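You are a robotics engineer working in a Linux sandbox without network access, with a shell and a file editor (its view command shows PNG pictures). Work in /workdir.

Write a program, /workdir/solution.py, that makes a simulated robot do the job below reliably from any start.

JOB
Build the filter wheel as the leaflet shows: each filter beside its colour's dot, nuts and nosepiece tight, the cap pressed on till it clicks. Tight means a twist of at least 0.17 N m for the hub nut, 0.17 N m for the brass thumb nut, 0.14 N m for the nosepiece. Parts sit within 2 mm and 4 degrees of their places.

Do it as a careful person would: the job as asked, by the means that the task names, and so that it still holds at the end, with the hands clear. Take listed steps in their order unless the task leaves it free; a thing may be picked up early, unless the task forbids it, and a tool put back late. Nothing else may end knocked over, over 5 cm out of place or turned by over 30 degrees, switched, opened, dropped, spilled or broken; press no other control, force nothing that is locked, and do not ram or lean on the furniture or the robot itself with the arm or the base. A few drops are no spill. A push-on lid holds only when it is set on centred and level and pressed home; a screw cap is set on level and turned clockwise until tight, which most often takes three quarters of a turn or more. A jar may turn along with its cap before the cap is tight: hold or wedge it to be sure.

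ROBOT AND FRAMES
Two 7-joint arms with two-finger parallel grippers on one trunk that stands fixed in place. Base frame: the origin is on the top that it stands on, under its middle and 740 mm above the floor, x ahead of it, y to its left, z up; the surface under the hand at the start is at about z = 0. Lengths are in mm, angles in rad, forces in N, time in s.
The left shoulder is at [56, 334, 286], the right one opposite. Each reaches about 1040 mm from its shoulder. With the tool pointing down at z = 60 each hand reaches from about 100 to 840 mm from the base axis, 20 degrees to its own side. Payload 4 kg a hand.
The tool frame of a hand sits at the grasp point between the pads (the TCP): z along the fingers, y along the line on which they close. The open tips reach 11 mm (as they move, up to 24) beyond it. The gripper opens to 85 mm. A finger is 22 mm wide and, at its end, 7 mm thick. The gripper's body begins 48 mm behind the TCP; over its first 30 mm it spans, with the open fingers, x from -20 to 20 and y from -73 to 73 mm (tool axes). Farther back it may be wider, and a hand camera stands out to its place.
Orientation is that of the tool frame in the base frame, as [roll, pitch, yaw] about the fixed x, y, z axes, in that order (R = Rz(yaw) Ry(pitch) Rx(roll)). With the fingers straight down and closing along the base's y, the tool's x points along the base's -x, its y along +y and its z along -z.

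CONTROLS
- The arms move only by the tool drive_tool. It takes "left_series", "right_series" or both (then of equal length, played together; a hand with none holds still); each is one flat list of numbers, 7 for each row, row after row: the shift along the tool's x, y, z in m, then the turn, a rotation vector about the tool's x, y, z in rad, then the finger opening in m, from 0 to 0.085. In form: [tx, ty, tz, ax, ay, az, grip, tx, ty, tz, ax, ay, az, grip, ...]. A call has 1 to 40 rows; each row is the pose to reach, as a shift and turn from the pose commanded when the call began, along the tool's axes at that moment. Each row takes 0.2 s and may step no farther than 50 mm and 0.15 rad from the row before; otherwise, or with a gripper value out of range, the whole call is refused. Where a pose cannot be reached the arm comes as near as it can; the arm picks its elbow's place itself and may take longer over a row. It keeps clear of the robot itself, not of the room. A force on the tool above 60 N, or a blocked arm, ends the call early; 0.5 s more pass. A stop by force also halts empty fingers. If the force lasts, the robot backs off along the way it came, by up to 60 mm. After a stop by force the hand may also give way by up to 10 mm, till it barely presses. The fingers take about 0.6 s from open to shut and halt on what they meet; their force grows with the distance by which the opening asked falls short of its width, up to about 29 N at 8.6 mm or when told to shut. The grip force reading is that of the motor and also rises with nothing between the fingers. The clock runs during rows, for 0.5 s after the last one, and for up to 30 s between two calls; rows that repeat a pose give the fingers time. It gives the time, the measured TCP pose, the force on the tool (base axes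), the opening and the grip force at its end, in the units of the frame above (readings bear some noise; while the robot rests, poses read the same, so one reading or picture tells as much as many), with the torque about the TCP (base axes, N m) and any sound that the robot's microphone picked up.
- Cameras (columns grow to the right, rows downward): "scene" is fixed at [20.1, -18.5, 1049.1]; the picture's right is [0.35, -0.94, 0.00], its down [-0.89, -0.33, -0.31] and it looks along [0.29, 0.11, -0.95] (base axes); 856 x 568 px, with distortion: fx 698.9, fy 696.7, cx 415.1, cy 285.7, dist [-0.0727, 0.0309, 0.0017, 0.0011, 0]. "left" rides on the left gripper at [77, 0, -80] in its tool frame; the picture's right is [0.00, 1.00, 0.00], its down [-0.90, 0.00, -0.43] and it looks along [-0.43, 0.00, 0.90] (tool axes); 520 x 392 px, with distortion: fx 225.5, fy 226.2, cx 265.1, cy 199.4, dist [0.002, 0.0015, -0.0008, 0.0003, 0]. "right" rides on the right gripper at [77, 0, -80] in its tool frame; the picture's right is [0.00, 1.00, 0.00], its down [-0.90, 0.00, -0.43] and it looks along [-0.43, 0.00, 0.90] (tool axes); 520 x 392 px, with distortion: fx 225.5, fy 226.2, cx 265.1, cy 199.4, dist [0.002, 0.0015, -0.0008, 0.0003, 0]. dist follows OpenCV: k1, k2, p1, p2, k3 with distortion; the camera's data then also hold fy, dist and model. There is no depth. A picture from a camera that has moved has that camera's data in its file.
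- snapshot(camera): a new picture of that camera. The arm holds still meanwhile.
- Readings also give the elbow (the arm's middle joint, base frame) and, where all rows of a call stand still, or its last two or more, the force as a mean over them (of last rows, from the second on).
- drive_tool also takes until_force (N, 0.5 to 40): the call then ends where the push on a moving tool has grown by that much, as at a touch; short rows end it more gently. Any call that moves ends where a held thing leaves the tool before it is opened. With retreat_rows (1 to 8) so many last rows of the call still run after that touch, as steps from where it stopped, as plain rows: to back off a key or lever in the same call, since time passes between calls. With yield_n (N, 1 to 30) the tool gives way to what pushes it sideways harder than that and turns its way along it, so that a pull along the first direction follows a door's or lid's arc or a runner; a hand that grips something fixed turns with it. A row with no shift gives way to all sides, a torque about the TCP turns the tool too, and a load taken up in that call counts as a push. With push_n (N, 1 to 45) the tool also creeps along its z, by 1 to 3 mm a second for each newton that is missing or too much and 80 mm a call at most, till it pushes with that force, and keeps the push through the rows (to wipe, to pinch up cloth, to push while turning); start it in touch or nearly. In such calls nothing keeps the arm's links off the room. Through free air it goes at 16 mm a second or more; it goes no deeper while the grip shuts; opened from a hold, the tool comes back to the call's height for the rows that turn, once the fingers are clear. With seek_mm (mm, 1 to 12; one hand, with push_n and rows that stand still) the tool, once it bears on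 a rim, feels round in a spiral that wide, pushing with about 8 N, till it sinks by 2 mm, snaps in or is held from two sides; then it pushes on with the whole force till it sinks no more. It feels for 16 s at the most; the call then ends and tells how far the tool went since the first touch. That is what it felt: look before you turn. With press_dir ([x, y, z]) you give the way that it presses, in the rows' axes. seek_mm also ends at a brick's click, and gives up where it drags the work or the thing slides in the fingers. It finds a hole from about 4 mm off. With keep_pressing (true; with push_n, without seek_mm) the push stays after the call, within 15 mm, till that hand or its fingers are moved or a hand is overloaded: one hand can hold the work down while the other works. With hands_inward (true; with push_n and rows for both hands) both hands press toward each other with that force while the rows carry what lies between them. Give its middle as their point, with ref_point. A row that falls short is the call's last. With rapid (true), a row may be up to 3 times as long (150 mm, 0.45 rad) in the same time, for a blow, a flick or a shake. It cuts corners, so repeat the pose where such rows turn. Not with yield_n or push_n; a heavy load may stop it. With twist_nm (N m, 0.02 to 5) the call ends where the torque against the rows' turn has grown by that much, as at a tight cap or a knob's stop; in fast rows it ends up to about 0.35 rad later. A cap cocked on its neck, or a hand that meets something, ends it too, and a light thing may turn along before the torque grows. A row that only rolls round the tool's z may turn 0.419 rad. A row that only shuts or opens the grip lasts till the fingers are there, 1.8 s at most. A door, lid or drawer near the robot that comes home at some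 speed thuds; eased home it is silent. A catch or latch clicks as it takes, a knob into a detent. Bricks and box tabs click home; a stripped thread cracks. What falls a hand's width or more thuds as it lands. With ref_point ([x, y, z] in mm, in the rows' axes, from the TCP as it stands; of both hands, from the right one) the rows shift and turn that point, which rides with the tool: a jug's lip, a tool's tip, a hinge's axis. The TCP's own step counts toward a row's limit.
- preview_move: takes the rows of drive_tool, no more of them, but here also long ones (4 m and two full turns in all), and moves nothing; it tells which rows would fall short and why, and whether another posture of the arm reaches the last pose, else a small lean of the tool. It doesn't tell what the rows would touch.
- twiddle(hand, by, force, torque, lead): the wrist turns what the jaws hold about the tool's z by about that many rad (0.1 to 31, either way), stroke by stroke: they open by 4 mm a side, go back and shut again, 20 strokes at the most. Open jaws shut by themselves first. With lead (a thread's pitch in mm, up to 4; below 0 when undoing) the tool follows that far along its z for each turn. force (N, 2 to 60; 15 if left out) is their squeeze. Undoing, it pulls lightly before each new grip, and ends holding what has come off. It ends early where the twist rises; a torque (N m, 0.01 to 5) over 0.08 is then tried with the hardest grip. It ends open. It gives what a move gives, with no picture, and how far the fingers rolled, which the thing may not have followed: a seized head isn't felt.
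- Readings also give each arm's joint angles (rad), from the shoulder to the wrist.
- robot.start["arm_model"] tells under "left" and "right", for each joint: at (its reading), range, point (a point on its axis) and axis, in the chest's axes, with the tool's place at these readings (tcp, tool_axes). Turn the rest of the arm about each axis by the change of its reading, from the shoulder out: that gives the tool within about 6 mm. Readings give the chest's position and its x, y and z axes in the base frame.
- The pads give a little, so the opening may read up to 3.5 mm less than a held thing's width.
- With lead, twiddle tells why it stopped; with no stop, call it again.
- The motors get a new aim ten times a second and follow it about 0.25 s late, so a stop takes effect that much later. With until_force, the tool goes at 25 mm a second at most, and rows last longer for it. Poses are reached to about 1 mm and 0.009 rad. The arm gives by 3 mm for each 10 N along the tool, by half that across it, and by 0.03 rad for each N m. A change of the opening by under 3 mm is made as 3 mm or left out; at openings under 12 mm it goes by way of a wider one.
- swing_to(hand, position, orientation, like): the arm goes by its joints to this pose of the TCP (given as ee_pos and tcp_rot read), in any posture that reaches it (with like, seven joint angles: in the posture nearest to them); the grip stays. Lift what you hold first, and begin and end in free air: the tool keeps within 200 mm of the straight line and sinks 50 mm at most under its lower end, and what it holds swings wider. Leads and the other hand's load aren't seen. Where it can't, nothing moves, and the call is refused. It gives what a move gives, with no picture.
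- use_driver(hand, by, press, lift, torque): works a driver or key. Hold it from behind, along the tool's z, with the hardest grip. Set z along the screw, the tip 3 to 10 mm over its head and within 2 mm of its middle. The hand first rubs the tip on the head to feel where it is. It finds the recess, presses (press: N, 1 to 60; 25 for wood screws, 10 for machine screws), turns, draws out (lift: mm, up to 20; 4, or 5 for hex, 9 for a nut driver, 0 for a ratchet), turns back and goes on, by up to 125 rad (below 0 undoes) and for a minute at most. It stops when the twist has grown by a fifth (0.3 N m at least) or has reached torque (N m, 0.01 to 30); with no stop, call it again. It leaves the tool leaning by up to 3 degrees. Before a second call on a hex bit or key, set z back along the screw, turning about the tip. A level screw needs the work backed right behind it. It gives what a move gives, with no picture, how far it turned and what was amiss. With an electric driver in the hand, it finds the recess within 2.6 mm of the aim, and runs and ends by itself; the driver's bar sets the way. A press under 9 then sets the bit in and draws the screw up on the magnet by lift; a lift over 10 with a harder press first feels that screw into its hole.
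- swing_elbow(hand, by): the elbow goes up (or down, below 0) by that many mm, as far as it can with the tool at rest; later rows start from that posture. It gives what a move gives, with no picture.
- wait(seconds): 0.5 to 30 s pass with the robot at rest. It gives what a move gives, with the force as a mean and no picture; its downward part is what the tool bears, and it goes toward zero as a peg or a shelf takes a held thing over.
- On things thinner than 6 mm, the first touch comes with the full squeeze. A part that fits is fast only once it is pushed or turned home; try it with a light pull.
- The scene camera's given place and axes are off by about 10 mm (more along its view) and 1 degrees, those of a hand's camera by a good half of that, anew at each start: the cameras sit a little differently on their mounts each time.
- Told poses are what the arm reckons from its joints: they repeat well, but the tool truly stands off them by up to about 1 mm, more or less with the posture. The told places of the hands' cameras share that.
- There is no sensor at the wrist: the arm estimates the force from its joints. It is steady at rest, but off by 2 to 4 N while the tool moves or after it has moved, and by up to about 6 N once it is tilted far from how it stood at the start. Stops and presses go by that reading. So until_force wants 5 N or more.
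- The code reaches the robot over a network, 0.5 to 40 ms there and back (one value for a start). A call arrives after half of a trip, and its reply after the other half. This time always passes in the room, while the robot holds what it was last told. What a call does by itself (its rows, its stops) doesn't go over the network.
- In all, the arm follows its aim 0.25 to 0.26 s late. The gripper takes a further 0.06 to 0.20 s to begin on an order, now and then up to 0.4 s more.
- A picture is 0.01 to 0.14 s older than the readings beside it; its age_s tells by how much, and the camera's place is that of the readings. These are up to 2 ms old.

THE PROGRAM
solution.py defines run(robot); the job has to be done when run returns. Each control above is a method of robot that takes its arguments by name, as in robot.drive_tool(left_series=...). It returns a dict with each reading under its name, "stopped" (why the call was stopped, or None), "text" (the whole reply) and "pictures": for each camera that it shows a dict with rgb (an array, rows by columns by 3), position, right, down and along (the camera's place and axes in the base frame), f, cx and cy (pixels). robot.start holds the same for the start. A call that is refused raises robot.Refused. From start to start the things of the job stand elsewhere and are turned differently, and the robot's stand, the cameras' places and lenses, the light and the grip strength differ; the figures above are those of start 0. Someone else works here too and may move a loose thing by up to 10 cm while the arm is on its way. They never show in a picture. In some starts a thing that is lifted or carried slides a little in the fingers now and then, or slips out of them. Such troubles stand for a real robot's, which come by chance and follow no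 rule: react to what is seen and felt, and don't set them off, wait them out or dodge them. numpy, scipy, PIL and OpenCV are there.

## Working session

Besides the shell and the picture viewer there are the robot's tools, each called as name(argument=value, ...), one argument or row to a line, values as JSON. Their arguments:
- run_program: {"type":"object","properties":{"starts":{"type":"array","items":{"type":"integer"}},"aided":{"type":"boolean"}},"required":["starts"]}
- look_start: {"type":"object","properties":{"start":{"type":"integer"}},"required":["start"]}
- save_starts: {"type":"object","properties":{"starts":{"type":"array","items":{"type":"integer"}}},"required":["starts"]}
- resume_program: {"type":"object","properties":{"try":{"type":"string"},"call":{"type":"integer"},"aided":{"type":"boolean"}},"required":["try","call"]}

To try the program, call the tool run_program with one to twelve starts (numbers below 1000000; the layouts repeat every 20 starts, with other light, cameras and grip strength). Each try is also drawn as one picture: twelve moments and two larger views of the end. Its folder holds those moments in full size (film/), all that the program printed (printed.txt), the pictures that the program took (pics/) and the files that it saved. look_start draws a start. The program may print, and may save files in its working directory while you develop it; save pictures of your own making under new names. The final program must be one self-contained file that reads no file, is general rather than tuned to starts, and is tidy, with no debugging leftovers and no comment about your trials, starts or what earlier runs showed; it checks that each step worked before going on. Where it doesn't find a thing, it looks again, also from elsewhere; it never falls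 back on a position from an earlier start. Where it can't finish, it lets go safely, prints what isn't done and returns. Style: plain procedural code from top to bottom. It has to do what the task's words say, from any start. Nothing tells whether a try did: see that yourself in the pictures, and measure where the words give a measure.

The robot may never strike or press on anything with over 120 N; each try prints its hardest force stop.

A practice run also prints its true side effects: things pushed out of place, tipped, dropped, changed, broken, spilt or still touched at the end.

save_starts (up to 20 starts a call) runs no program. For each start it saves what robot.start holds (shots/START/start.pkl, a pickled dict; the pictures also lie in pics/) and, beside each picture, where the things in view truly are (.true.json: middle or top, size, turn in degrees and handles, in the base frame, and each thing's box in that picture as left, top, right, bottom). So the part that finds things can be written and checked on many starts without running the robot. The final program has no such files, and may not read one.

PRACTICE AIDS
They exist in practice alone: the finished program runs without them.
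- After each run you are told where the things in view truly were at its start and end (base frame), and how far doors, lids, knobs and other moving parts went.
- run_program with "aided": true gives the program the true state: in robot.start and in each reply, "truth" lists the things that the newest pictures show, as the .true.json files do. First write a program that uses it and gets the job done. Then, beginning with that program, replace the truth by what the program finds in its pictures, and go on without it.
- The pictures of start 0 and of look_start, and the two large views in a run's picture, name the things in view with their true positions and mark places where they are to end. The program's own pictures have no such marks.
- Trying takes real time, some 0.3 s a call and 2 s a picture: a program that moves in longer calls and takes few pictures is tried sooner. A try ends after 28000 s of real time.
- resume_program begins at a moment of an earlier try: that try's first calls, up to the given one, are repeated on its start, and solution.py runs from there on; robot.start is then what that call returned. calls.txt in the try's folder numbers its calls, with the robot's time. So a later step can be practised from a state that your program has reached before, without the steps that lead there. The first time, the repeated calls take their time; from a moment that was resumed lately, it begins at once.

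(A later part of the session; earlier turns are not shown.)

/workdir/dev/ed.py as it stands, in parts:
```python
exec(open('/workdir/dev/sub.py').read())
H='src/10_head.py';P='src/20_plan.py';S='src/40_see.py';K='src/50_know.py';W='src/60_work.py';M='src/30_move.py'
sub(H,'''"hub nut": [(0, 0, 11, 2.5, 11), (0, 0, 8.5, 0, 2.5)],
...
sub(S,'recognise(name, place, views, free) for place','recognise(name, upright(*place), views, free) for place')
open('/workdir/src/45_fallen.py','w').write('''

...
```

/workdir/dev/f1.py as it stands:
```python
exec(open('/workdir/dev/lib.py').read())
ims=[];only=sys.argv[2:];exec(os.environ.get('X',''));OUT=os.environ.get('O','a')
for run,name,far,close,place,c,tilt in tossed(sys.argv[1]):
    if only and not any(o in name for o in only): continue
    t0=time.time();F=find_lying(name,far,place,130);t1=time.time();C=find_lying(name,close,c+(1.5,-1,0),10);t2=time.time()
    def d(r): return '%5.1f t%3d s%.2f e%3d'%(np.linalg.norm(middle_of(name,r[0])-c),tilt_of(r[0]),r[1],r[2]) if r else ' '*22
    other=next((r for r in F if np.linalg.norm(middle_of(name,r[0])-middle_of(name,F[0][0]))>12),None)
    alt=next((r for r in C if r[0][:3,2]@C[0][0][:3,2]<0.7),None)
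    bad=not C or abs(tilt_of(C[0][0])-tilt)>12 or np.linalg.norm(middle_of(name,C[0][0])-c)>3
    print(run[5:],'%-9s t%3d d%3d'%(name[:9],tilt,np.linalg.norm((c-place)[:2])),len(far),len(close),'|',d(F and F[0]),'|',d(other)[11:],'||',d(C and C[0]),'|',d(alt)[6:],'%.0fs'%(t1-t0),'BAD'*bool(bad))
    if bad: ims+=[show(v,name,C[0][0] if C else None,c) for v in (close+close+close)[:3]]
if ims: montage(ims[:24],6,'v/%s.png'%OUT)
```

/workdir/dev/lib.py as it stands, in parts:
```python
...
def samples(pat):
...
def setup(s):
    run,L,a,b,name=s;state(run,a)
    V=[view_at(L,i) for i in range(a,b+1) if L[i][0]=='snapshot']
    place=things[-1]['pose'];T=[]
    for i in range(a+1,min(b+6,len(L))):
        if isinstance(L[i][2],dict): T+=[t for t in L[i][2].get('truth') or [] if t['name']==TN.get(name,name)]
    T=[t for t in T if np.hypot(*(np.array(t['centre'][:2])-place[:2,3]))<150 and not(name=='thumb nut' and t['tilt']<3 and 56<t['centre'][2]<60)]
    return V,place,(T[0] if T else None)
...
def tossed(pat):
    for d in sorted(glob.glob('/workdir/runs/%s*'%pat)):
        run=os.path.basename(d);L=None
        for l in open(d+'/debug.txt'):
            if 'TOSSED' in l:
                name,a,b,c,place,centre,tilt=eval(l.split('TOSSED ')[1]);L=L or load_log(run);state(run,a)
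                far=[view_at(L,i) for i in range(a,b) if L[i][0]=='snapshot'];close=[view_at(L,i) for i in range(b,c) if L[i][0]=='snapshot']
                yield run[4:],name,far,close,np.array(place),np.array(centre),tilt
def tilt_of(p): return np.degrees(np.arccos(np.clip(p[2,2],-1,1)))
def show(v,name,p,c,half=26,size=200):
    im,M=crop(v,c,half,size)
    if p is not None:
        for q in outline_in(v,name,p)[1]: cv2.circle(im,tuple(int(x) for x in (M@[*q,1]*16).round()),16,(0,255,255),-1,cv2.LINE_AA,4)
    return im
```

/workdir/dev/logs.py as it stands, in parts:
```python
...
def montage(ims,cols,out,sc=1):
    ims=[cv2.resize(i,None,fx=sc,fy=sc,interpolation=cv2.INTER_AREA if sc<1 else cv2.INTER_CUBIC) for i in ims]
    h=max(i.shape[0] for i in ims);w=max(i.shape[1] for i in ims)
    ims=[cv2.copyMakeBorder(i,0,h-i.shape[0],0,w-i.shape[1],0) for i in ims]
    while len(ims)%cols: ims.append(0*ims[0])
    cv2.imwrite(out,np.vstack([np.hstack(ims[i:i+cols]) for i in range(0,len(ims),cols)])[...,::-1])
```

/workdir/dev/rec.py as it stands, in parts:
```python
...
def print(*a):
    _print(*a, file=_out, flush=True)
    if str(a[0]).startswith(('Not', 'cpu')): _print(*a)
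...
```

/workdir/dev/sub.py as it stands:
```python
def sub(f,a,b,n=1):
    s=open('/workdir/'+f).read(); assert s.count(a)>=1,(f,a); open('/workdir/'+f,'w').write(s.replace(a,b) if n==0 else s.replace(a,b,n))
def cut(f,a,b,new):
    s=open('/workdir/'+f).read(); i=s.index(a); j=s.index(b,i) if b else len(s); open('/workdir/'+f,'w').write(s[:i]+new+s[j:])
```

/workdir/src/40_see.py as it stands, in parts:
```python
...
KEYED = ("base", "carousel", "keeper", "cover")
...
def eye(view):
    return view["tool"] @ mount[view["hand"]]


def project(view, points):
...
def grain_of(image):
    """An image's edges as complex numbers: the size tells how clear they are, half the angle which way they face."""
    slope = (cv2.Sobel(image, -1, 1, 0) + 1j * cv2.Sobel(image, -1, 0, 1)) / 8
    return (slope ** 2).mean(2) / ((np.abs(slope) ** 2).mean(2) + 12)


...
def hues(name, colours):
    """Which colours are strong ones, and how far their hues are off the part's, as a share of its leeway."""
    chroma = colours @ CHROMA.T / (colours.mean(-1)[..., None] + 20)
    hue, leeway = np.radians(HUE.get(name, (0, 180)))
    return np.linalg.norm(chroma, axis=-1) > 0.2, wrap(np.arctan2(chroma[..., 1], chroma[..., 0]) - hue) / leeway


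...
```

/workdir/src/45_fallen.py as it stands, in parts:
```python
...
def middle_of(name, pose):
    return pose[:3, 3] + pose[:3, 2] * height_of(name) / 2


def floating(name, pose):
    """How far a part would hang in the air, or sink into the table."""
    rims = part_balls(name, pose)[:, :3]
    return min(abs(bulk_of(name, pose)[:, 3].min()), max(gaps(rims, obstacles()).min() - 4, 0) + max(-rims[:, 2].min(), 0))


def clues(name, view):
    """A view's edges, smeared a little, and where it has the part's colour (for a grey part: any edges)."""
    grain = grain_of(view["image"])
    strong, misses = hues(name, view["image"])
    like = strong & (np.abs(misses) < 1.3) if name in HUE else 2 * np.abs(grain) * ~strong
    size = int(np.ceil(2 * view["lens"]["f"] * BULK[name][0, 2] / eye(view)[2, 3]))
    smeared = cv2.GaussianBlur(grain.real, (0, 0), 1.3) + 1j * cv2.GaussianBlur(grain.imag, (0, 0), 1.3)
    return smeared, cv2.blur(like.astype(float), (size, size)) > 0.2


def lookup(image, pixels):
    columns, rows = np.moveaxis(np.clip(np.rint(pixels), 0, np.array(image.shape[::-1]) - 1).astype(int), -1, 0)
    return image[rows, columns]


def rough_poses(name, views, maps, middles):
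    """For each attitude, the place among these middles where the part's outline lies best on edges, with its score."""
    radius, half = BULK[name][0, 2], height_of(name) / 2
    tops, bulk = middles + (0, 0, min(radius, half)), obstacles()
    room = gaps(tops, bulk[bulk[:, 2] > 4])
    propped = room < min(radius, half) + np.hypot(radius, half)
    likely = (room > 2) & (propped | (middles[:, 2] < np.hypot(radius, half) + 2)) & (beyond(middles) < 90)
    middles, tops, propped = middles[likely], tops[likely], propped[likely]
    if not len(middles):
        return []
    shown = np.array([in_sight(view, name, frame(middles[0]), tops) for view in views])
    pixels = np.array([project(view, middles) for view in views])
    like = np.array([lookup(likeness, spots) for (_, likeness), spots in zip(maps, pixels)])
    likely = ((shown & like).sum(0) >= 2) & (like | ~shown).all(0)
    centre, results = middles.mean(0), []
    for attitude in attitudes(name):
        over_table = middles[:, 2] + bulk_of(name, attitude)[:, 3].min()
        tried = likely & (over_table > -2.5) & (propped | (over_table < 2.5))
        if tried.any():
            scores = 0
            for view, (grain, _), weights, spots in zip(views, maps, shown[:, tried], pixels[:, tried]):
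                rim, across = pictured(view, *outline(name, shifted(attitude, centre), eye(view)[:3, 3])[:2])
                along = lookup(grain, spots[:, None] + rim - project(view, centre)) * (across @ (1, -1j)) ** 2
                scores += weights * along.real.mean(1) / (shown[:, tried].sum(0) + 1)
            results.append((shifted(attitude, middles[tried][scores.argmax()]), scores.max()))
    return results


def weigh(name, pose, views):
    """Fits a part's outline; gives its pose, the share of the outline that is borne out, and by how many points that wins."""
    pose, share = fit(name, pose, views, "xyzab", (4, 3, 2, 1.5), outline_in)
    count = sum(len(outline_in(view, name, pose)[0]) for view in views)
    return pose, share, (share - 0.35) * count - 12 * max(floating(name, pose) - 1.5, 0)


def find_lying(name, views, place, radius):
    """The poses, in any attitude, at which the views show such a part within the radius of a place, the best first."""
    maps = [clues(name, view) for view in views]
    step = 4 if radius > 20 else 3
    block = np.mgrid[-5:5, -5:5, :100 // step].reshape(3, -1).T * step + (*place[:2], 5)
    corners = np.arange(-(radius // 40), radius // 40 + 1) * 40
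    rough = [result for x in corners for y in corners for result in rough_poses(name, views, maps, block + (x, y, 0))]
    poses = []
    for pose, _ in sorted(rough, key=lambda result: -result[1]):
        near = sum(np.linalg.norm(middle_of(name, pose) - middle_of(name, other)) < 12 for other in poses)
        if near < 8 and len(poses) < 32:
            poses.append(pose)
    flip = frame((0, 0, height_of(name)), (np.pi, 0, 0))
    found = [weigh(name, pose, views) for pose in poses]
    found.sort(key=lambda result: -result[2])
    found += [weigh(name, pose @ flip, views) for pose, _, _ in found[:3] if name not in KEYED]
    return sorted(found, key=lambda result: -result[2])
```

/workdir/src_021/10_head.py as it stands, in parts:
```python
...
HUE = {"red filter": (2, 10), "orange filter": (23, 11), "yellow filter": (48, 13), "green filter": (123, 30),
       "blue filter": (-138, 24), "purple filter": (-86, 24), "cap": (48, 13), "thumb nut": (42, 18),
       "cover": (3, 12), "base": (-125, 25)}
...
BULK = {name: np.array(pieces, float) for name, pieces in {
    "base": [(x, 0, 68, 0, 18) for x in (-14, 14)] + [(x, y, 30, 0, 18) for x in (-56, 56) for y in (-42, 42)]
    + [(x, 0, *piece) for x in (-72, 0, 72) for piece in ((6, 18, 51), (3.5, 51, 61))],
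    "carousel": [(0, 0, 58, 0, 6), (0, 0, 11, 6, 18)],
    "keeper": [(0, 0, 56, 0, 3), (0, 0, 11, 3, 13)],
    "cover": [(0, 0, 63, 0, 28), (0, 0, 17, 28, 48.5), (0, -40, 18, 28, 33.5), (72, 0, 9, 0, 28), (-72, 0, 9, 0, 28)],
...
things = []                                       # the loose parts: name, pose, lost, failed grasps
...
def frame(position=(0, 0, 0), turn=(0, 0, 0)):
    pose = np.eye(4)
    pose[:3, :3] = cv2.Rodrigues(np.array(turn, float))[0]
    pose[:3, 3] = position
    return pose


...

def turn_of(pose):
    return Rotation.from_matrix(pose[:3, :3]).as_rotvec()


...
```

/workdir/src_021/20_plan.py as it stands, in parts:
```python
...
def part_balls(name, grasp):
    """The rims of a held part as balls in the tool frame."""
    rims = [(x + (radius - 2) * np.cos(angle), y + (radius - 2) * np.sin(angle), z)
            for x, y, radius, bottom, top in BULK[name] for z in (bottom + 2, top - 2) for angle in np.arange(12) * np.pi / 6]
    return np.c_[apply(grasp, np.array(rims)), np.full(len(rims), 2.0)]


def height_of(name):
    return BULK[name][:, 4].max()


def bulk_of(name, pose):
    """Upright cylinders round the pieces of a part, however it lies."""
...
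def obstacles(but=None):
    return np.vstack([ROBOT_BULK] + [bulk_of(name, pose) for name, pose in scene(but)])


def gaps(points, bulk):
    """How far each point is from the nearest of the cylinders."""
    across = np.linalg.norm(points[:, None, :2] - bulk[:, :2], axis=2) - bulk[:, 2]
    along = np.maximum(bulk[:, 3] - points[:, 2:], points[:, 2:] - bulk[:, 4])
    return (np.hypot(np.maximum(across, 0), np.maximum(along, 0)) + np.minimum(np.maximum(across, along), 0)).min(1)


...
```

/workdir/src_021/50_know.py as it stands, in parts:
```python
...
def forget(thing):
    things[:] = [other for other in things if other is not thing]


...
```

View /workdir/v/a.png

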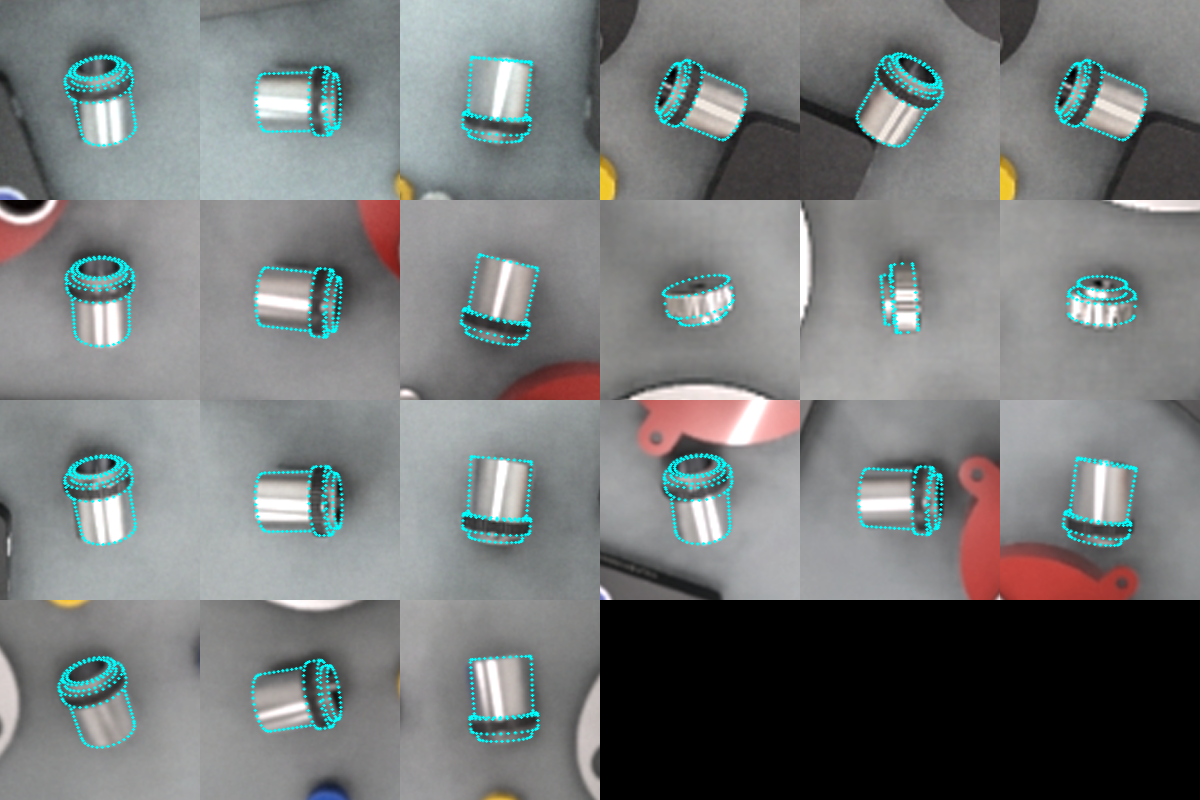

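```bash
cd /workdir && python3 - <<'E'
exec(open('dev/sub.py').read())
cut('src/45_fallen.py','def floating','def clues','''def unrest(name, pose):
    """How far a part is from resting: it touches the table or other parts, and on the table alone it can't lean."""
    lowest, tilt = bulk_of(name, pose)[:, 3].min(), np.degrees(tilt_of(pose))
    to_parts = max(gaps(part_balls(name, pose)[:, :3], obstacles()).min() - 4, 0)
    leaning = min(tilt, 180 - tilt, max(abs(tilt - 80) - 12, 0))
    return min(max(abs(lowest), leaning / 4), to_parts + max(-lowest, 0))


''')
sub('src/45_fallen.py','12 * max(floating(name, pose) - 1.5, 0)','15 * max(unrest(name, pose) - 1.5, 0)')
sub('src/10_head.py','''def turn_of(pose):''','''def tilt_of(pose):
    return np.arccos(np.clip(pose[2, 2], -1, 1))


def turn_of(pose):''')
cut('src/45_fallen.py','def find_lying',None,'''def find_lying(name, views, place, radius):
    """The poses, in any attitude, at which the views show such a part within the radius of a place, the best first."""
    maps, found = [clues(name, view) for view in views], []
    step, tries = (4, 5) if radius > 20 else (3, 20)
    block = np.mgrid[-5:5, -5:5, :100 // step].reshape(3, -1).T * step + (*place[:2], 5)
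    corners = np.arange(-(radius // 40), radius // 40 + 1) * 40
    for x in corners:
        for y in corners[np.hypot(x, corners) <= radius]:
            rough = sorted(rough_poses(name, views, maps, block + (x, y, 0)), key=lambda result: -result[1])
            found += [weigh(name, pose, views) for pose, score in rough[:tries] if score > 0.08]
    flip = frame((0, 0, height_of(name)), (np.pi, 0, 0))
    for pose, _, _ in sorted(found, key=lambda result: -result[2])[:6]:
        found += [weigh(name, start, views) for start in (pose, pose @ flip)[:1 if name in KEYED else 2]]
    return sorted(found, key=lambda result: -result[2])
''')
sub('src/45_fallen.py','''    like = strong & (np.abs(misses) < 1.3) if name in HUE else 2 * np.abs(grain) * ~strong''','''    like = strong & (np.abs(misses) < 1.3) if name in HUE else (np.abs(grain) > 0.7) & ~strong''')
sub('dev/lib.py','def tilt_of(p): return np.degrees(np.arccos(np.clip(p[2,2],-1,1)))','def tdeg(p): return np.degrees(tilt_of(p))')
sub('dev/f1.py','tilt_of','tdeg',0)
E
export OMP_NUM_THREADS=1 OPENBLAS_NUM_THREADS=1
(O=a python3 dev/f1.py 021 nose cap > v/a.txt 2>&1 &  O=b python3 dev/f1.py 021 nut filter > v/b.txt 2>&1; wait); cat v/a.txt v/b.txt | sort -k2,2
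```

```text
77 blue filt t  0 d  0 3 3 |   0.8 t  6 s0.68 e 73 |             ||   0.7 t  1 s0.82 e120 | t168 s0.58 e 64 1s 
79 blue filt t  0 d  3 3 3 |   1.3 t  5 s0.73 e 94 |             ||   0.9 t  0 s0.82 e122 | t168 s0.55 e 51 2s 
80 blue filt t 90 d 14 2 2 |   6.8 t  4 s0.38 e  4 |             ||   0.8 t 88 s0.64 e 52 | t 91 s0.49 e 23 1s 
76 cap       t180 d 50 3 3 |   1.1 t179 s0.92 e141 | s0.29 e-10 ||   0.8 t179 s0.94 e147 | t  0 s0.93 e 90 1s 
78 cap       t  0 d 10 3 3 |   2.2 t  2 s0.78 e 45 | s0.14 e-27 ||   1.0 t  2 s0.93 e 84 | t177 s0.60 e 55 2s 
79 cap       t180 d 45 3 3 |   1.6 t177 s0.94 e134 | s0.12 e-58 ||   0.2 t179 s0.89 e132 | t  0 s0.92 e 88 2s 
80 cap       t  0 d  3 3 3 |   1.6 t  4 s0.82 e 54 | s0.09 e-38 ||   1.4 t  2 s0.89 e 82 | t177 s0.57 e 53 2s 
81 cap       t180 d 59 3 3 |   1.7 t177 s0.93 e127 | s0.16 e-27 ||   1.8 t178 s0.88 e118 | t  0 s0.90 e 74 3s 
82 cap       t180 d 42 3 3 |   2.2 t177 s0.93 e137 | s0.15 e-39 ||   1.6 t179 s0.95 e148 | t  0 s0.96 e 96 3s 
83 cap       t180 d 43 3 3 |   1.2 t177 s0.89 e134 | s0.19 e-31 ||   1.0 t179 s0.91 e138 | t  0 s0.88 e 84 3s 
82 green fil t  0 d  5 3 3 |   1.4 t  2 s0.80 e110 |             ||   1.7 t  2 s0.76 e107 | t169 s0.57 e 62 1s 
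83 green fil t  0 d  1 3 3 |   1.3 t  4 s0.72 e 87 |             ||   0.9 t  2 s0.73 e 98 | t173 s0.47 e 43 2s 
76 hub nut   t  0 d  6 3 3 |   0.8 t  6 s0.74 e 72 | s0.40 e 10 ||   1.5 t  1 s0.69 e 65 | t 59 s0.45 e 12 2s 
77 hub nut   t  0 d 43 3 3 |   1.8 t  6 s0.84 e 74 | s0.69 e 30 ||   1.4 t  6 s0.74 e 70 | t 58 s0.43 e 16 3s 
78 hub nut   t180 d 39 3 3 |   1.4 t175 s0.74 e124 | s0.46 e 17 ||   0.4 t176 s0.79 e140 | t  4 s0.66 e 39 3s 
79 hub nut   t180 d 42 3 3 |   0.9 t174 s0.65 e 97 | s0.46 e 12 ||   1.0 t176 s0.64 e 96 | t 14 s0.58 e 10 3s 
80 hub nut   t  0 d  4 3 3 |   1.4 t  5 s0.70 e 66 | s0.59 e 29 ||   1.0 t  5 s0.67 e 59 | t 60 s0.40 e  3 5s 
80 hub nut   t  0 d  6 3 3 |   1.1 t  5 s0.76 e 76 | s0.50 e 15 ||   1.8 t  1 s0.69 e 64 | t 57 s0.46 e  8 2s 
81 hub nut   t 90 d  8 3 3 | 137.9 t 41 s0.69 e 41 | s0.50 e 27 ||   1.0 t 89 s0.69 e 78 | t 91 s0.47 e 27 8s 
82 hub nut   t  0 d  7 3 3 |   2.1 t  1 s0.78 e 82 | s0.42 e 14 ||   2.4 t  3 s0.67 e 59 | t 61 s0.43 e 16 3s 
83 hub nut   t  0 d  7 3 3 |   2.3 t  4 s0.80 e 76 | s0.59 e 22 ||   1.7 t  1 s0.63 e 53 | t 62 s0.40 e  9 7s 
76 nosepiece t  0 d  1 3 3 |   0.6 t  0 s0.85 e198 | s0.31 e-15 ||   0.2 t  0 s0.63 e112 | t179 s0.48 e 56 7s 
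77 nosepiece t 94 d 36 3 3 | 105.6 t  3 s0.52 e 32 | s0.39 e  9 ||   1.1 t 94 s0.50 e 57 | t 93 s0.23 e-43 7s 
78 nosepiece t 94 d 46 2 2 |   1.1 t 93 s0.67 e 87 | s0.40 e 10 ||   1.3 t 94 s0.68 e 89 | t 88 s0.40 e  7 5s 
79 nosepiece t 94 d 37 3 3 |   1.1 t 93 s0.52 e 69 | s0.49 e 26 ||   0.6 t 95 s0.43 e 30 | t 89 s0.24 e-41 8s 
80 nosepiece t  0 d  6 3 3 |   1.4 t  2 s0.80 e179 | s0.58 e 16 ||   1.2 t  1 s0.67 e128 | t179 s0.46 e 48 5s 
81 nosepiece t 94 d 36 3 3 |   1.1 t 92 s0.59 e 96 | s0.55 e 39 ||   1.4 t 93 s0.64 e104 | t 85 s0.26 e-34 7s 
82 nosepiece t 94 d 32 3 3 |   2.1 t 93 s0.57 e 84 | s0.47 e 31 ||   1.8 t 94 s0.60 e 97 | t 86 s0.33 e-13 8s 
83 nosepiece t 94 d 42 3 3 |   1.1 t 92 s0.45 e 39 | s0.29 e-22 ||   1.7 t 95 s0.44 e 27 | t 88 s0.21 e-49 9s 
77 orange fi t  0 d  2 3 3 |   1.0 t  1 s0.78 e105 | s0.15 e-66 ||   0.4 t  0 s0.89 e139 | t172 s0.57 e 77 2s 
79 orange fi t  0 d  1 3 3 |   4.2 t171 s0.64 e 97 | s0.10 e-58 ||   0.5 t  0 s0.88 e138 | t168 s0.58 e 63 2s 
81 orange fi t  0 d  6 3 3 |   4.0 t176 s0.66 e112 | s0.38 e  4 ||   0.8 t  3 s0.91 e128 | t170 s0.59 e 84 2s 
77 purple fi t 66 d 14 3 3 |   0.8 t 67 s0.67 e 86 |             ||   0.7 t 66 s0.65 e 74 | t102 s0.40 e -1 2s 
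80 purple fi t  0 d  2 3 3 |   1.2 t  4 s0.61 e 63 |             ||   1.4 t  2 s0.70 e 89 | t172 s0.47 e 39 2s 
83 purple fi t  0 d  5 3 3 |   1.0 t  6 s0.63 e 66 |             ||   0.6 t  3 s0.73 e 96 | t175 s0.49 e 40 1s 
79 red filte t  0 d  4 3 3 |   0.9 t  3 s0.55 e 49 | s0.64 e 40 ||   0.6 t  1 s0.76 e106 | t169 s0.50 e 39 6s 
81 red filte t  0 d  6 2 2 |   1.3 t  2 s0.73 e 56 | s0.25 e-17 ||   1.0 t  2 s0.86 e 86 | t164 s0.67 e 47 1s 
82 red filte t  0 d  6 3 3 |   4.8 t171 s0.55 e 61 | s0.85 e 32 ||   2.3 t  3 s0.71 e 93 | t167 s0.52 e 39 7s 
83 red filte t180 d 46 3 3 |   0.7 t179 s0.75 e152 | s0.56 e 48 ||   0.2 t179 s0.74 e140 | t  8 s0.63 e 72 4s 
76 thumb nut t  0 d  4 3 3 |   0.5 t  2 s0.75 e 77 | s0.81 e 72 ||   0.8 t  4 s0.74 e 75 | t 60 s0.41 e  7 2s 
77 thumb nut t  0 d  4 3 3 |  66.3 t177 s0.60 e 82 | s0.77 e 82 ||   1.1 t  1 s0.79 e 86 | t175 s0.45 e 18 3s 
77 thumb nut t180 d 28 3 3 |   0.6 t175 s0.68 e109 | s0.36 e  1 ||   0.3 t176 s0.70 e117 | t  1 s0.71 e 34 3s 
78 thumb nut t  0 d  6 3 3 |   0.7 t 10 s0.83 e 91 | s0.81 e 83 ||   0.8 t  0 s0.81 e 89 | t167 s0.45 e 33 2s 
78 thumb nut t180 d 38 3 3 |   0.8 t175 s0.70 e117 | s0.82 e 92 ||   0.9 t178 s0.78 e141 | t  1 s0.65 e 35 4s 
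79 thumb nut t 90 d  9 3 3 |   6.0 t  5 s0.41 e 12 |             ||   1.1 t 90 s0.69 e 74 | t 88 s0.59 e 42 1s 
79 thumb nut t180 d 27 3 3 |   0.6 t173 s0.83 e154 | s0.64 e 30 ||   0.7 t179 s0.80 e149 | t  0 s0.68 e 43 4s 
80 thumb nut t  0 d  5 3 3 |   0.7 t  3 s0.74 e 75 | s0.68 e 16 ||   1.3 t  2 s0.81 e 87 | t173 s0.44 e 22 2s 
81 thumb nut t  0 d  7 3 3 |   1.2 t  2 s0.73 e 72 | s0.47 e 17 ||   1.4 t  2 s0.79 e 85 | t175 s0.41 e  5 3s 
82 thumb nut t  0 d  5 3 3 |   1.3 t  5 s0.70 e 68 | s0.57 e 26 ||   1.7 t  3 s0.81 e 89 | t168 s0.44 e 11 2s 
82 thumb nut t180 d 25 3 3 |   2.9 t171 s0.73 e119 | s0.48 e 20 ||   1.9 t177 s0.81 e153 | t  3 s0.71 e 29 3s 
83 thumb nut t  0 d  2 3 3 |   1.7 t  9 s0.85 e 78 |             ||   1.4 t  2 s0.70 e 57 | t 62 s0.44 e 17 1s 
80 yellow fi t  0 d  5 3 3 |   4.6 t171 s0.57 e 69 | s0.11 e-132 ||   0.5 t  2 s0.90 e142 | t178 s0.53 e 66 1s 
82 yellow fi t  0 d  6 3 3 |   4.5 t176 s0.58 e 87 | s0.49 e 32 ||   0.7 t  0 s0.83 e124 | t177 s0.56 e 77 3s 
```

```bash
cd /workdir && python3 - <<'E'
exec(open('dev/sub.py').read())
cut('src/45_fallen.py','def find_lying',None,'''def find_lying(name, views, place, radius):
    """The poses, in any attitude, at which the views show such a part within the radius of a place, the best first."""
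    maps, found = [clues(name, view) for view in views], []
    block = np.mgrid[-15:15:3, -15:15:3, 5:105:3].reshape(3, -1).T + (*place[:2], 0)
    corners = np.arange(-(radius // 30), radius // 30 + 1) * 30
    for x in corners:
        for y in corners[np.hypot(x, corners) <= radius]:
            rough = sorted(rough_poses(name, views, maps, block + (x, y, 0)), key=lambda result: -result[1])
            found += [weigh(name, pose, views) for pose, score in rough[:6 if radius >= 30 else 20] if score > 0.08]
    flip = frame((0, 0, height_of(name)), (np.pi, 0, 0))
    for pose, _, _ in sorted(found, key=lambda result: -result[2])[:6]:
        found += [weigh(name, start, views) for start in (pose, pose @ flip)[:1 if name in KEYED else 2]]
    distinct = []
    for result in sorted(found, key=lambda result: -result[2]):
        if all(np.linalg.norm(middle_of(name, result[0]) - middle_of(name, other[0])) > 14 for other in distinct):
            distinct.append(result)
    return distinct
''')
E
cat > dev/f3.py <<'E'
exec(open('/workdir/dev/lib.py').read())
def cases(kind):
    if kind=='021':
        for run,name,far,close,place,c,tilt in tossed('021'):
            if 20<tilt<160: yield run,name,far,place,c,tilt
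    else:
        for s in samples('018'):
            V,place,t=setup(s)
            if t is not None:
                forget(things[-1]);yield s[0][4:],s[4],V[-3:],place[:3,3],np.array(t['centre']),t['tilt']
ims=[]
for k,(run,name,V,place,c,tilt) in enumerate(cases(sys.argv[1])):
    if k%int(sys.argv[2])!=int(sys.argv[3]): continue
    t0=time.time();F=find_lying(name,V,place,120);t1=time.time()
    def d(r): return '%5.1f t%3d s%.2f e%3d'%(np.linalg.norm(middle_of(name,r[0])-c),tdeg(r[0]),r[1],r[2]) if r else ' '*22
    rank=next((i for i,r in enumerate(F) if np.linalg.norm(middle_of(name,r[0])-c)<9),None)
    other=next((r for i,r in enumerate(F) if i!=rank),None)
    print(run[5:],'%-9s t%3d z%3d d%3d'%(name[:9],tilt,c[2],np.linalg.norm((c-place)[:2])),len(V),'| rank',rank,d(rank is not None and F[rank]),'|',d(other),'%.0fs'%(t1-t0),flush=True)
    if rank!=0 or abs(tdeg(F[0][0])-tilt)>12: ims+=[show(v,name,F[rank][0] if rank is not None else None,c,90 if name in KEYED else 30) for v in (V+V+V)[:3]]
if ims: montage(ims[:30],6,'v/%s.png'%os.environ.get('O','a'))
E
export OMP_NUM_THREADS=1 OPENBLAS_NUM_THREADS=1
(O=c python3 dev/f3.py 021 1 0 > v/c.txt 2>&1; O=a python3 dev/f3.py 018 2 0 > v/a.txt 2>&1) &  O=b timeout 560 python3 dev/f3.py 018 2 1 > v/b.txt 2>&1; wait; cat v/c.txt; echo; cat v/a.txt v/b.txt | sort -k2,2
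```

```text
77 nosepiece t 94 z 17 d 36 3 | rank 0   2.0 t 93 s0.46 e 34 | 105.4 t  1 s0.50 e 27 12s
77 purple fi t 66 z 14 d 14 3 | rank 0   0.9 t 67 s0.67 e 84 |  19.0 t 97 s0.22 e-43 3s
78 nosepiece t 94 z 17 d 46 2 | rank 0   1.0 t 93 s0.66 e 85 |  25.0 t 80 s0.31 e -9 7s
79 nosepiece t 94 z 17 d 37 3 | rank 0   1.1 t 93 s0.51 e 64 |  74.6 t  1 s0.49 e 27 11s
79 thumb nut t 90 z 11 d  9 3 | rank 0   5.7 t  2 s0.43 e 14 |                        2s
80 blue filt t 90 z 14 d 14 2 | rank 0   7.0 t  1 s0.45 e 16 |  11.0 t 69 s0.31 e-82 2s
81 hub nut   t 90 z 11 d  8 3 | rank 17   5.3 t175 s0.33 e -5 | 136.9 t 26 s0.69 e 40 9s
81 nosepiece t 94 z 17 d 36 3 | rank 0   1.0 t 92 s0.60 e 99 | 127.1 t  3 s0.54 e 38 9s
82 nosepiece t 94 z 17 d 32 3 | rank 0   2.1 t 93 s0.56 e 82 | 157.0 t 83 s0.46 e 37 11s
83 nosepiece t 94 z 17 d 42 3 | rank 0   1.0 t 92 s0.46 e 42 |  77.5 t 59 s0.27 e-34 12s

60 cap       t  0 z  7 d 11 3 | rank 0   3.0 t  2 s0.81 e 41 |  99.3 t 88 s0.33 e -3 6s
60 cap       t180 z  7 d 71 3 | rank 0   0.4 t177 s0.92 e130 | 128.5 t 59 s0.36 e  1 7s
63 cap       t 37 z 17 d  9 3 | rank 0   0.6 t 39 s0.93 e 92 | 101.2 t 63 s0.35 e  0 8s
59 carousel  t 15 z 23 d 26 3 | rank 0   0.7 t 14 s0.77 e113 |  40.6 t 10 s0.58 e 40 14s
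61 carousel  t 14 z 23 d  2 3 | rank 0   0.4 t 14 s0.76 e 86 |  38.7 t 11 s0.46 e 27 7s
53 cover     t 25 z 48 d 48 3 | rank 0   0.8 t 23 s0.74 e 42 |  22.4 t 27 s0.28 e-14 41s
57 keeper    t 12 z 18 d 41 3 | rank None                        |  86.2 t 26 s0.53 e 28 10s
58 keeper    t 21 z 26 d 15 3 | rank None                        |  65.4 t 30 s0.52 e 23 13s
54 nosepiece t  0 z 87 d 34 3 | rank 0   1.2 t  1 s0.68 e120 |  60.4 t174 s0.60 e 78 5s
60 nosepiece t  0 z 20 d 21 3 | rank 0   2.0 t  2 s0.73 e143 |  17.3 t  0 s0.34 e -4 7s
62 nosepiece t 94 z 17 d104 3 | rank 0   1.9 t 93 s0.62 e109 | 163.9 t149 s0.53 e 42 9s
63 nosepiece t  0 z 20 d  1 3 | rank 0   0.6 t  2 s0.64 e110 |  65.6 t169 s0.55 e 46 6s
56 orange fi t180 z  8 d  6 3 | rank 0   1.4 t179 s0.81 e162 |  18.9 t 85 s0.19 e-41 3s
54 purple fi t  0 z  8 d 47 3 | rank 0   1.6 t  4 s0.73 e 80 |                        3s
56 purple fi t  0 z  8 d 21 3 | rank 0   1.6 t177 s0.59 e 88 |                        3s
56 purple fi t  2 z 49 d 32 3 | rank 0   1.9 t  0 s0.80 e109 |  27.2 t 62 s0.38 e  3 4s
55 red filte t  7 z 30 d  1 3 | rank 0   1.3 t  8 s0.87 e120 |  16.5 t127 s0.53 e 41 4s
56 red filte t  2 z 33 d  0 3 | rank 0   3.5 t  3 s0.79 e106 |  26.7 t 89 s0.45 e  8 4s
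52 thumb nut t180 z 52 d 30 3 | rank 0   0.8 t178 s0.82 e152 |                        3s
54 thumb nut t  0 z 52 d 41 3 | rank 0   1.7 t  2 s0.83 e 94 |                        3s
62 thumb nut t  0 z 52 d  9 3 | rank 0   1.7 t  6 s0.81 e 80 | 112.7 t 89 s0.33 e -3 5s
63 thumb nut t  0 z  6 d 27 3 | rank 1   0.2 t  4 s0.69 e 64 |  72.9 t  3 s0.73 e 72 5s
63 thumb nut t  0 z  6 d 52 3 | rank 0   1.5 t  0 s0.81 e 89 |  17.0 t 78 s0.19 e-38 3s
63 thumb nut t  0 z 73 d 10 3 | rank 1   1.3 t  2 s0.83 e 91 |  77.8 t  1 s0.90 e105 5s
56 yellow fi t  0 z 26 d  9 3 | rank 0   1.0 t  2 s0.89 e130 |  24.3 t 91 s0.44 e  8 4s
```

```bash
cd /workdir && cat > dev/f2.py <<'E'
exec(open('/workdir/dev/lib.py').read())
ims=[]
for s in samples('018'):
    if s[4] not in KEYED: continue
    V,place,t=setup(s);name=s[4]
    if t is None: continue
    forget(things[-1]);V=V[-3:];c=np.array(t['centre']);tilt=t['tilt']
    best=[]
    for a in np.radians(np.arange(0,360,15)):
        p=frame(c,np.radians(tilt)*np.array([np.cos(a),np.sin(a),0]))@frame((0,0,-height_of(name)/2))
        best.append(weigh(name,p,V))
    p,sh,e=max(best,key=lambda b:b[2]);print(s[0],name,sh,e,middle_of(name,p)-c,tdeg(p),tilt,unrest(name,p))
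    maps=[clues(name,v) for v in V]
    R=rough_poses(name,V,maps,np.mgrid[-15:15:3, -15:15:3, 5:105:3].reshape(3, -1).T+(*c[:2]+1,0))
    R.sort(key=lambda r:-r[1]);print([lookup(m[1],project(v,c[None]))[0] for v,m in zip(V,maps)],[(round(r[1],2),round(np.linalg.norm(middle_of(name,r[0])-c)),round(np.degrees(np.arccos(r[0][:3,2]@p[:3,2])))) for r in R[:6]])
    ims+=[show(v,name,p,c,85,260) for v in V]
montage(ims,3,'v/a.png')
E
python3 dev/f2.py | sed 's/np.float64//g'
```

```text
018_start53 cover 0.7376569590325298 40.430632437483396 [ 0.76  0.04 -0.4 ] 23.763242425743435 25 7.048795832926242
[np.True_, np.True_, np.True_] [((0.23), 3, 7), ((0.21), 2, 3), ((0.21), 5, 10), ((0.21), 11, 15), ((0.2), 9, 5), ((0.2), 8, 19)]
018_start57 keeper 0.6527759516721184 76.90509172471809 [ 0.59 -0.46  0.31] 11.363352364782036 12 0
[np.False_, np.False_, np.False_] []
018_start58 keeper 0.5914836641680101 62.061301691178606 [-0.02 -0.42 -0.07] 20.744719393382454 21 0
[np.False_, np.False_, np.False_] []
018_start59 carousel 0.7643190872154549 112.28047263538829 [ 0.11 -0.52  0.43] 14.508251702200843 15 0.4405836400441352
[np.True_, np.True_, np.True_] [((0.27), 9, 15), ((0.27), 12, 13), ((0.27), 9, 15), ((0.26), 12, 10), ((0.26), 12, 9), ((0.26), 9, 21)]
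018_start61 carousel 0.7530856176932299 85.6554103473417 [0.23 0.11 0.28] 14.155626304389559 14 2.857073807065184
[np.True_, np.True_, np.True_] [((0.24), 10, 9), ((0.24), 13, 7), ((0.23), 13, 5), ((0.23), 10, 11), ((0.22), 13, 2), ((0.22), 11, 16)]
```

View /workdir/v/a.png

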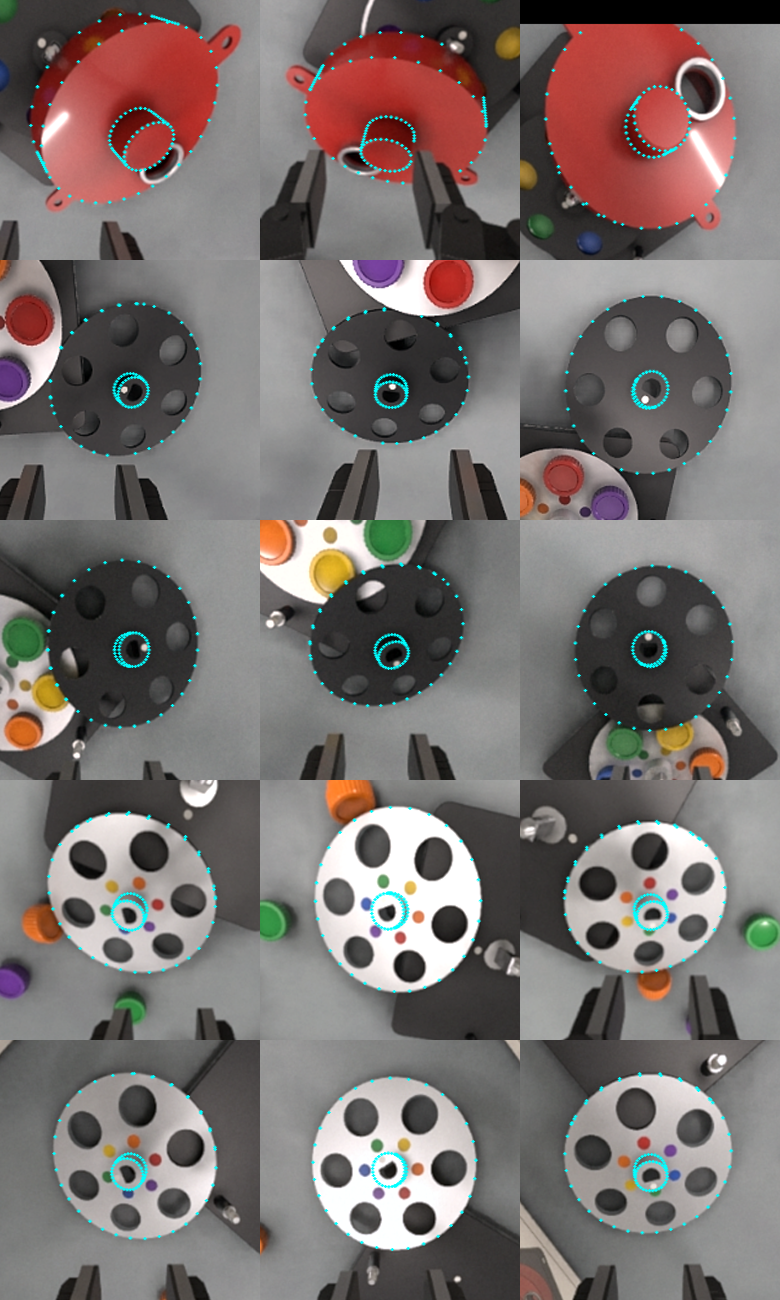

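```bash
cd /workdir && python3 - <<'E'
exec(open('dev/sub.py').read())
cut('src/45_fallen.py','def clues','def lookup','''def clues(name, view):
    """How near each pixel is to an edge that faces one of eight ways, and where the view has the look of the part."""
    grain = grain_of(view["image"])
    facing = np.maximum((grain[..., None] * np.exp(-2j * np.pi * np.arange(8) / 8)).real, 0).astype(np.float32)
    facing = cv2.GaussianBlur(cv2.dilate(facing ** 2, np.ones((2, 2))), (0, 0), 1)
    strong, misses = hues(name, view["image"])
    like = strong & (np.abs(misses) < 1.3) if name in HUE else ~strong & (np.abs(grain) > 0.7 * (name not in KEYED))
    size = int(np.ceil(2 * view["lens"]["f"] * BULK[name][0, 2] / eye(view)[2, 3]))
    return facing - BL * facing.mean(2, keepdims=True), cv2.blur(like.astype(float), (size, size)) > 0.2


BL = 0.7
''')
cut('src/45_fallen.py','def lookup','def rough_poses','''def lookup(image, pixels, *layer):
    columns, rows = np.moveaxis(np.clip(np.rint(pixels), 0, np.array(image.shape[1::-1]) - 1).astype(int), -1, 0)
    return image[(rows, columns, *layer)]


''')
sub('src/45_fallen.py','''            for view, (grain, _), weights, spots in zip(views, maps, shown[:, tried], pixels[:, tried]):''','''            for view, (facing, _), weights, spots in zip(views, maps, shown[:, tried], pixels[:, tried]):''')
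sub('src/45_fallen.py','''                along = lookup(grain, spots[:, None] + rim - project(view, centre)) * (across @ (1, -1j)) ** 2
                scores += weights * along.real.mean(1) / (shown[:, tried].sum(0) + 1)''','''                ways = np.rint(np.arctan2(across[:, 1], across[:, 0]) * 8 / np.pi).astype(int) % 8
                on_edges = lookup(facing, spots[:, None] + rim - project(view, centre), ways).mean(1)
                scores += weights * on_edges / (shown[:, tried].sum(0) + 1)''')
sub('src/45_fallen.py','obstacles()).min() - 4, 0)','obstacles()).min() - 3 - BULK[name][0, 2] / 8, 0)')
sub('src/45_fallen.py','np.ones((2, 2))','np.ones((3, 3))')
E
cat > dev/f2.py <<'E'
exec(open('/workdir/dev/lib.py').read())
for run,name,far,close,place,c,tilt in tossed('021'):
    if 60<tilt<120:
        p=find_lying(name,close,c,10)[0][0];print(run,name,round(tdeg(p)),tilt)
        for BL in (0,0.5,1):
            V=far;maps=[clues(name,v) for v in V]
            R=rough_poses(name,V,maps,np.mgrid[-15:15:3, -15:15:3, 5:105:3].reshape(3, -1).T+(*c[:2]+1.3,0))
            R.sort(key=lambda r:-r[1]);A=[np.degrees(np.arccos(min(r[0][:3,2]@p[:3,2],1))) for r in R]
            k=next((i for i,a in enumerate(A) if a<16 and np.linalg.norm(middle_of(name,R[i][0])-c)<5),None)
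            print('   ',BL,'rank',k,'%.2f %.2f'%(R[0][1],R[k][1] if k is not None else 0),end='')
        print()
E
python3 dev/f2.py | sed 's/np.float64//g'
```

```text
start77 nosepiece 94 94
    0 rank 0 0.41 0.41    0.5 rank 0 0.27 0.27    1 rank 2 0.15 0.14
start77 purple filter 68 66
    0 rank 0 0.40 0.40    0.5 rank 0 0.30 0.30    1 rank 0 0.19 0.19
start78 nosepiece 95 94
    0 rank 0 0.45 0.45    0.5 rank 0 0.31 0.31    1 rank 2 0.16 0.16
start79 nosepiece 95 94
    0 rank 0 0.41 0.41    0.5 rank 0 0.28 0.28    1 rank 0 0.15 0.15
start79 thumb nut 90 90
    0 rank 26 0.43 0.34    0.5 rank 27 0.31 0.22    1 rank 43 0.19 0.08
start80 blue filter 89 90
    0 rank 9 0.35 0.32    0.5 rank 14 0.26 0.22    1 rank 19 0.17 0.12
start81 hub nut 90 90
    0 rank 0 0.44 0.44    0.5 rank 11 0.28 0.26    1 rank 17 0.12 0.08
start81 nosepiece 94 94
    0 rank 0 0.47 0.47    0.5 rank 0 0.32 0.32    1 rank 0 0.17 0.17
start82 nosepiece 95 94
    0 rank 0 0.43 0.43    0.5 rank 0 0.30 0.30    1 rank 0 0.16 0.16
start83 nosepiece 96 94
    0 rank 0 0.41 0.41    0.5 rank 0 0.28 0.28    1 rank 0 0.16 0.16
```

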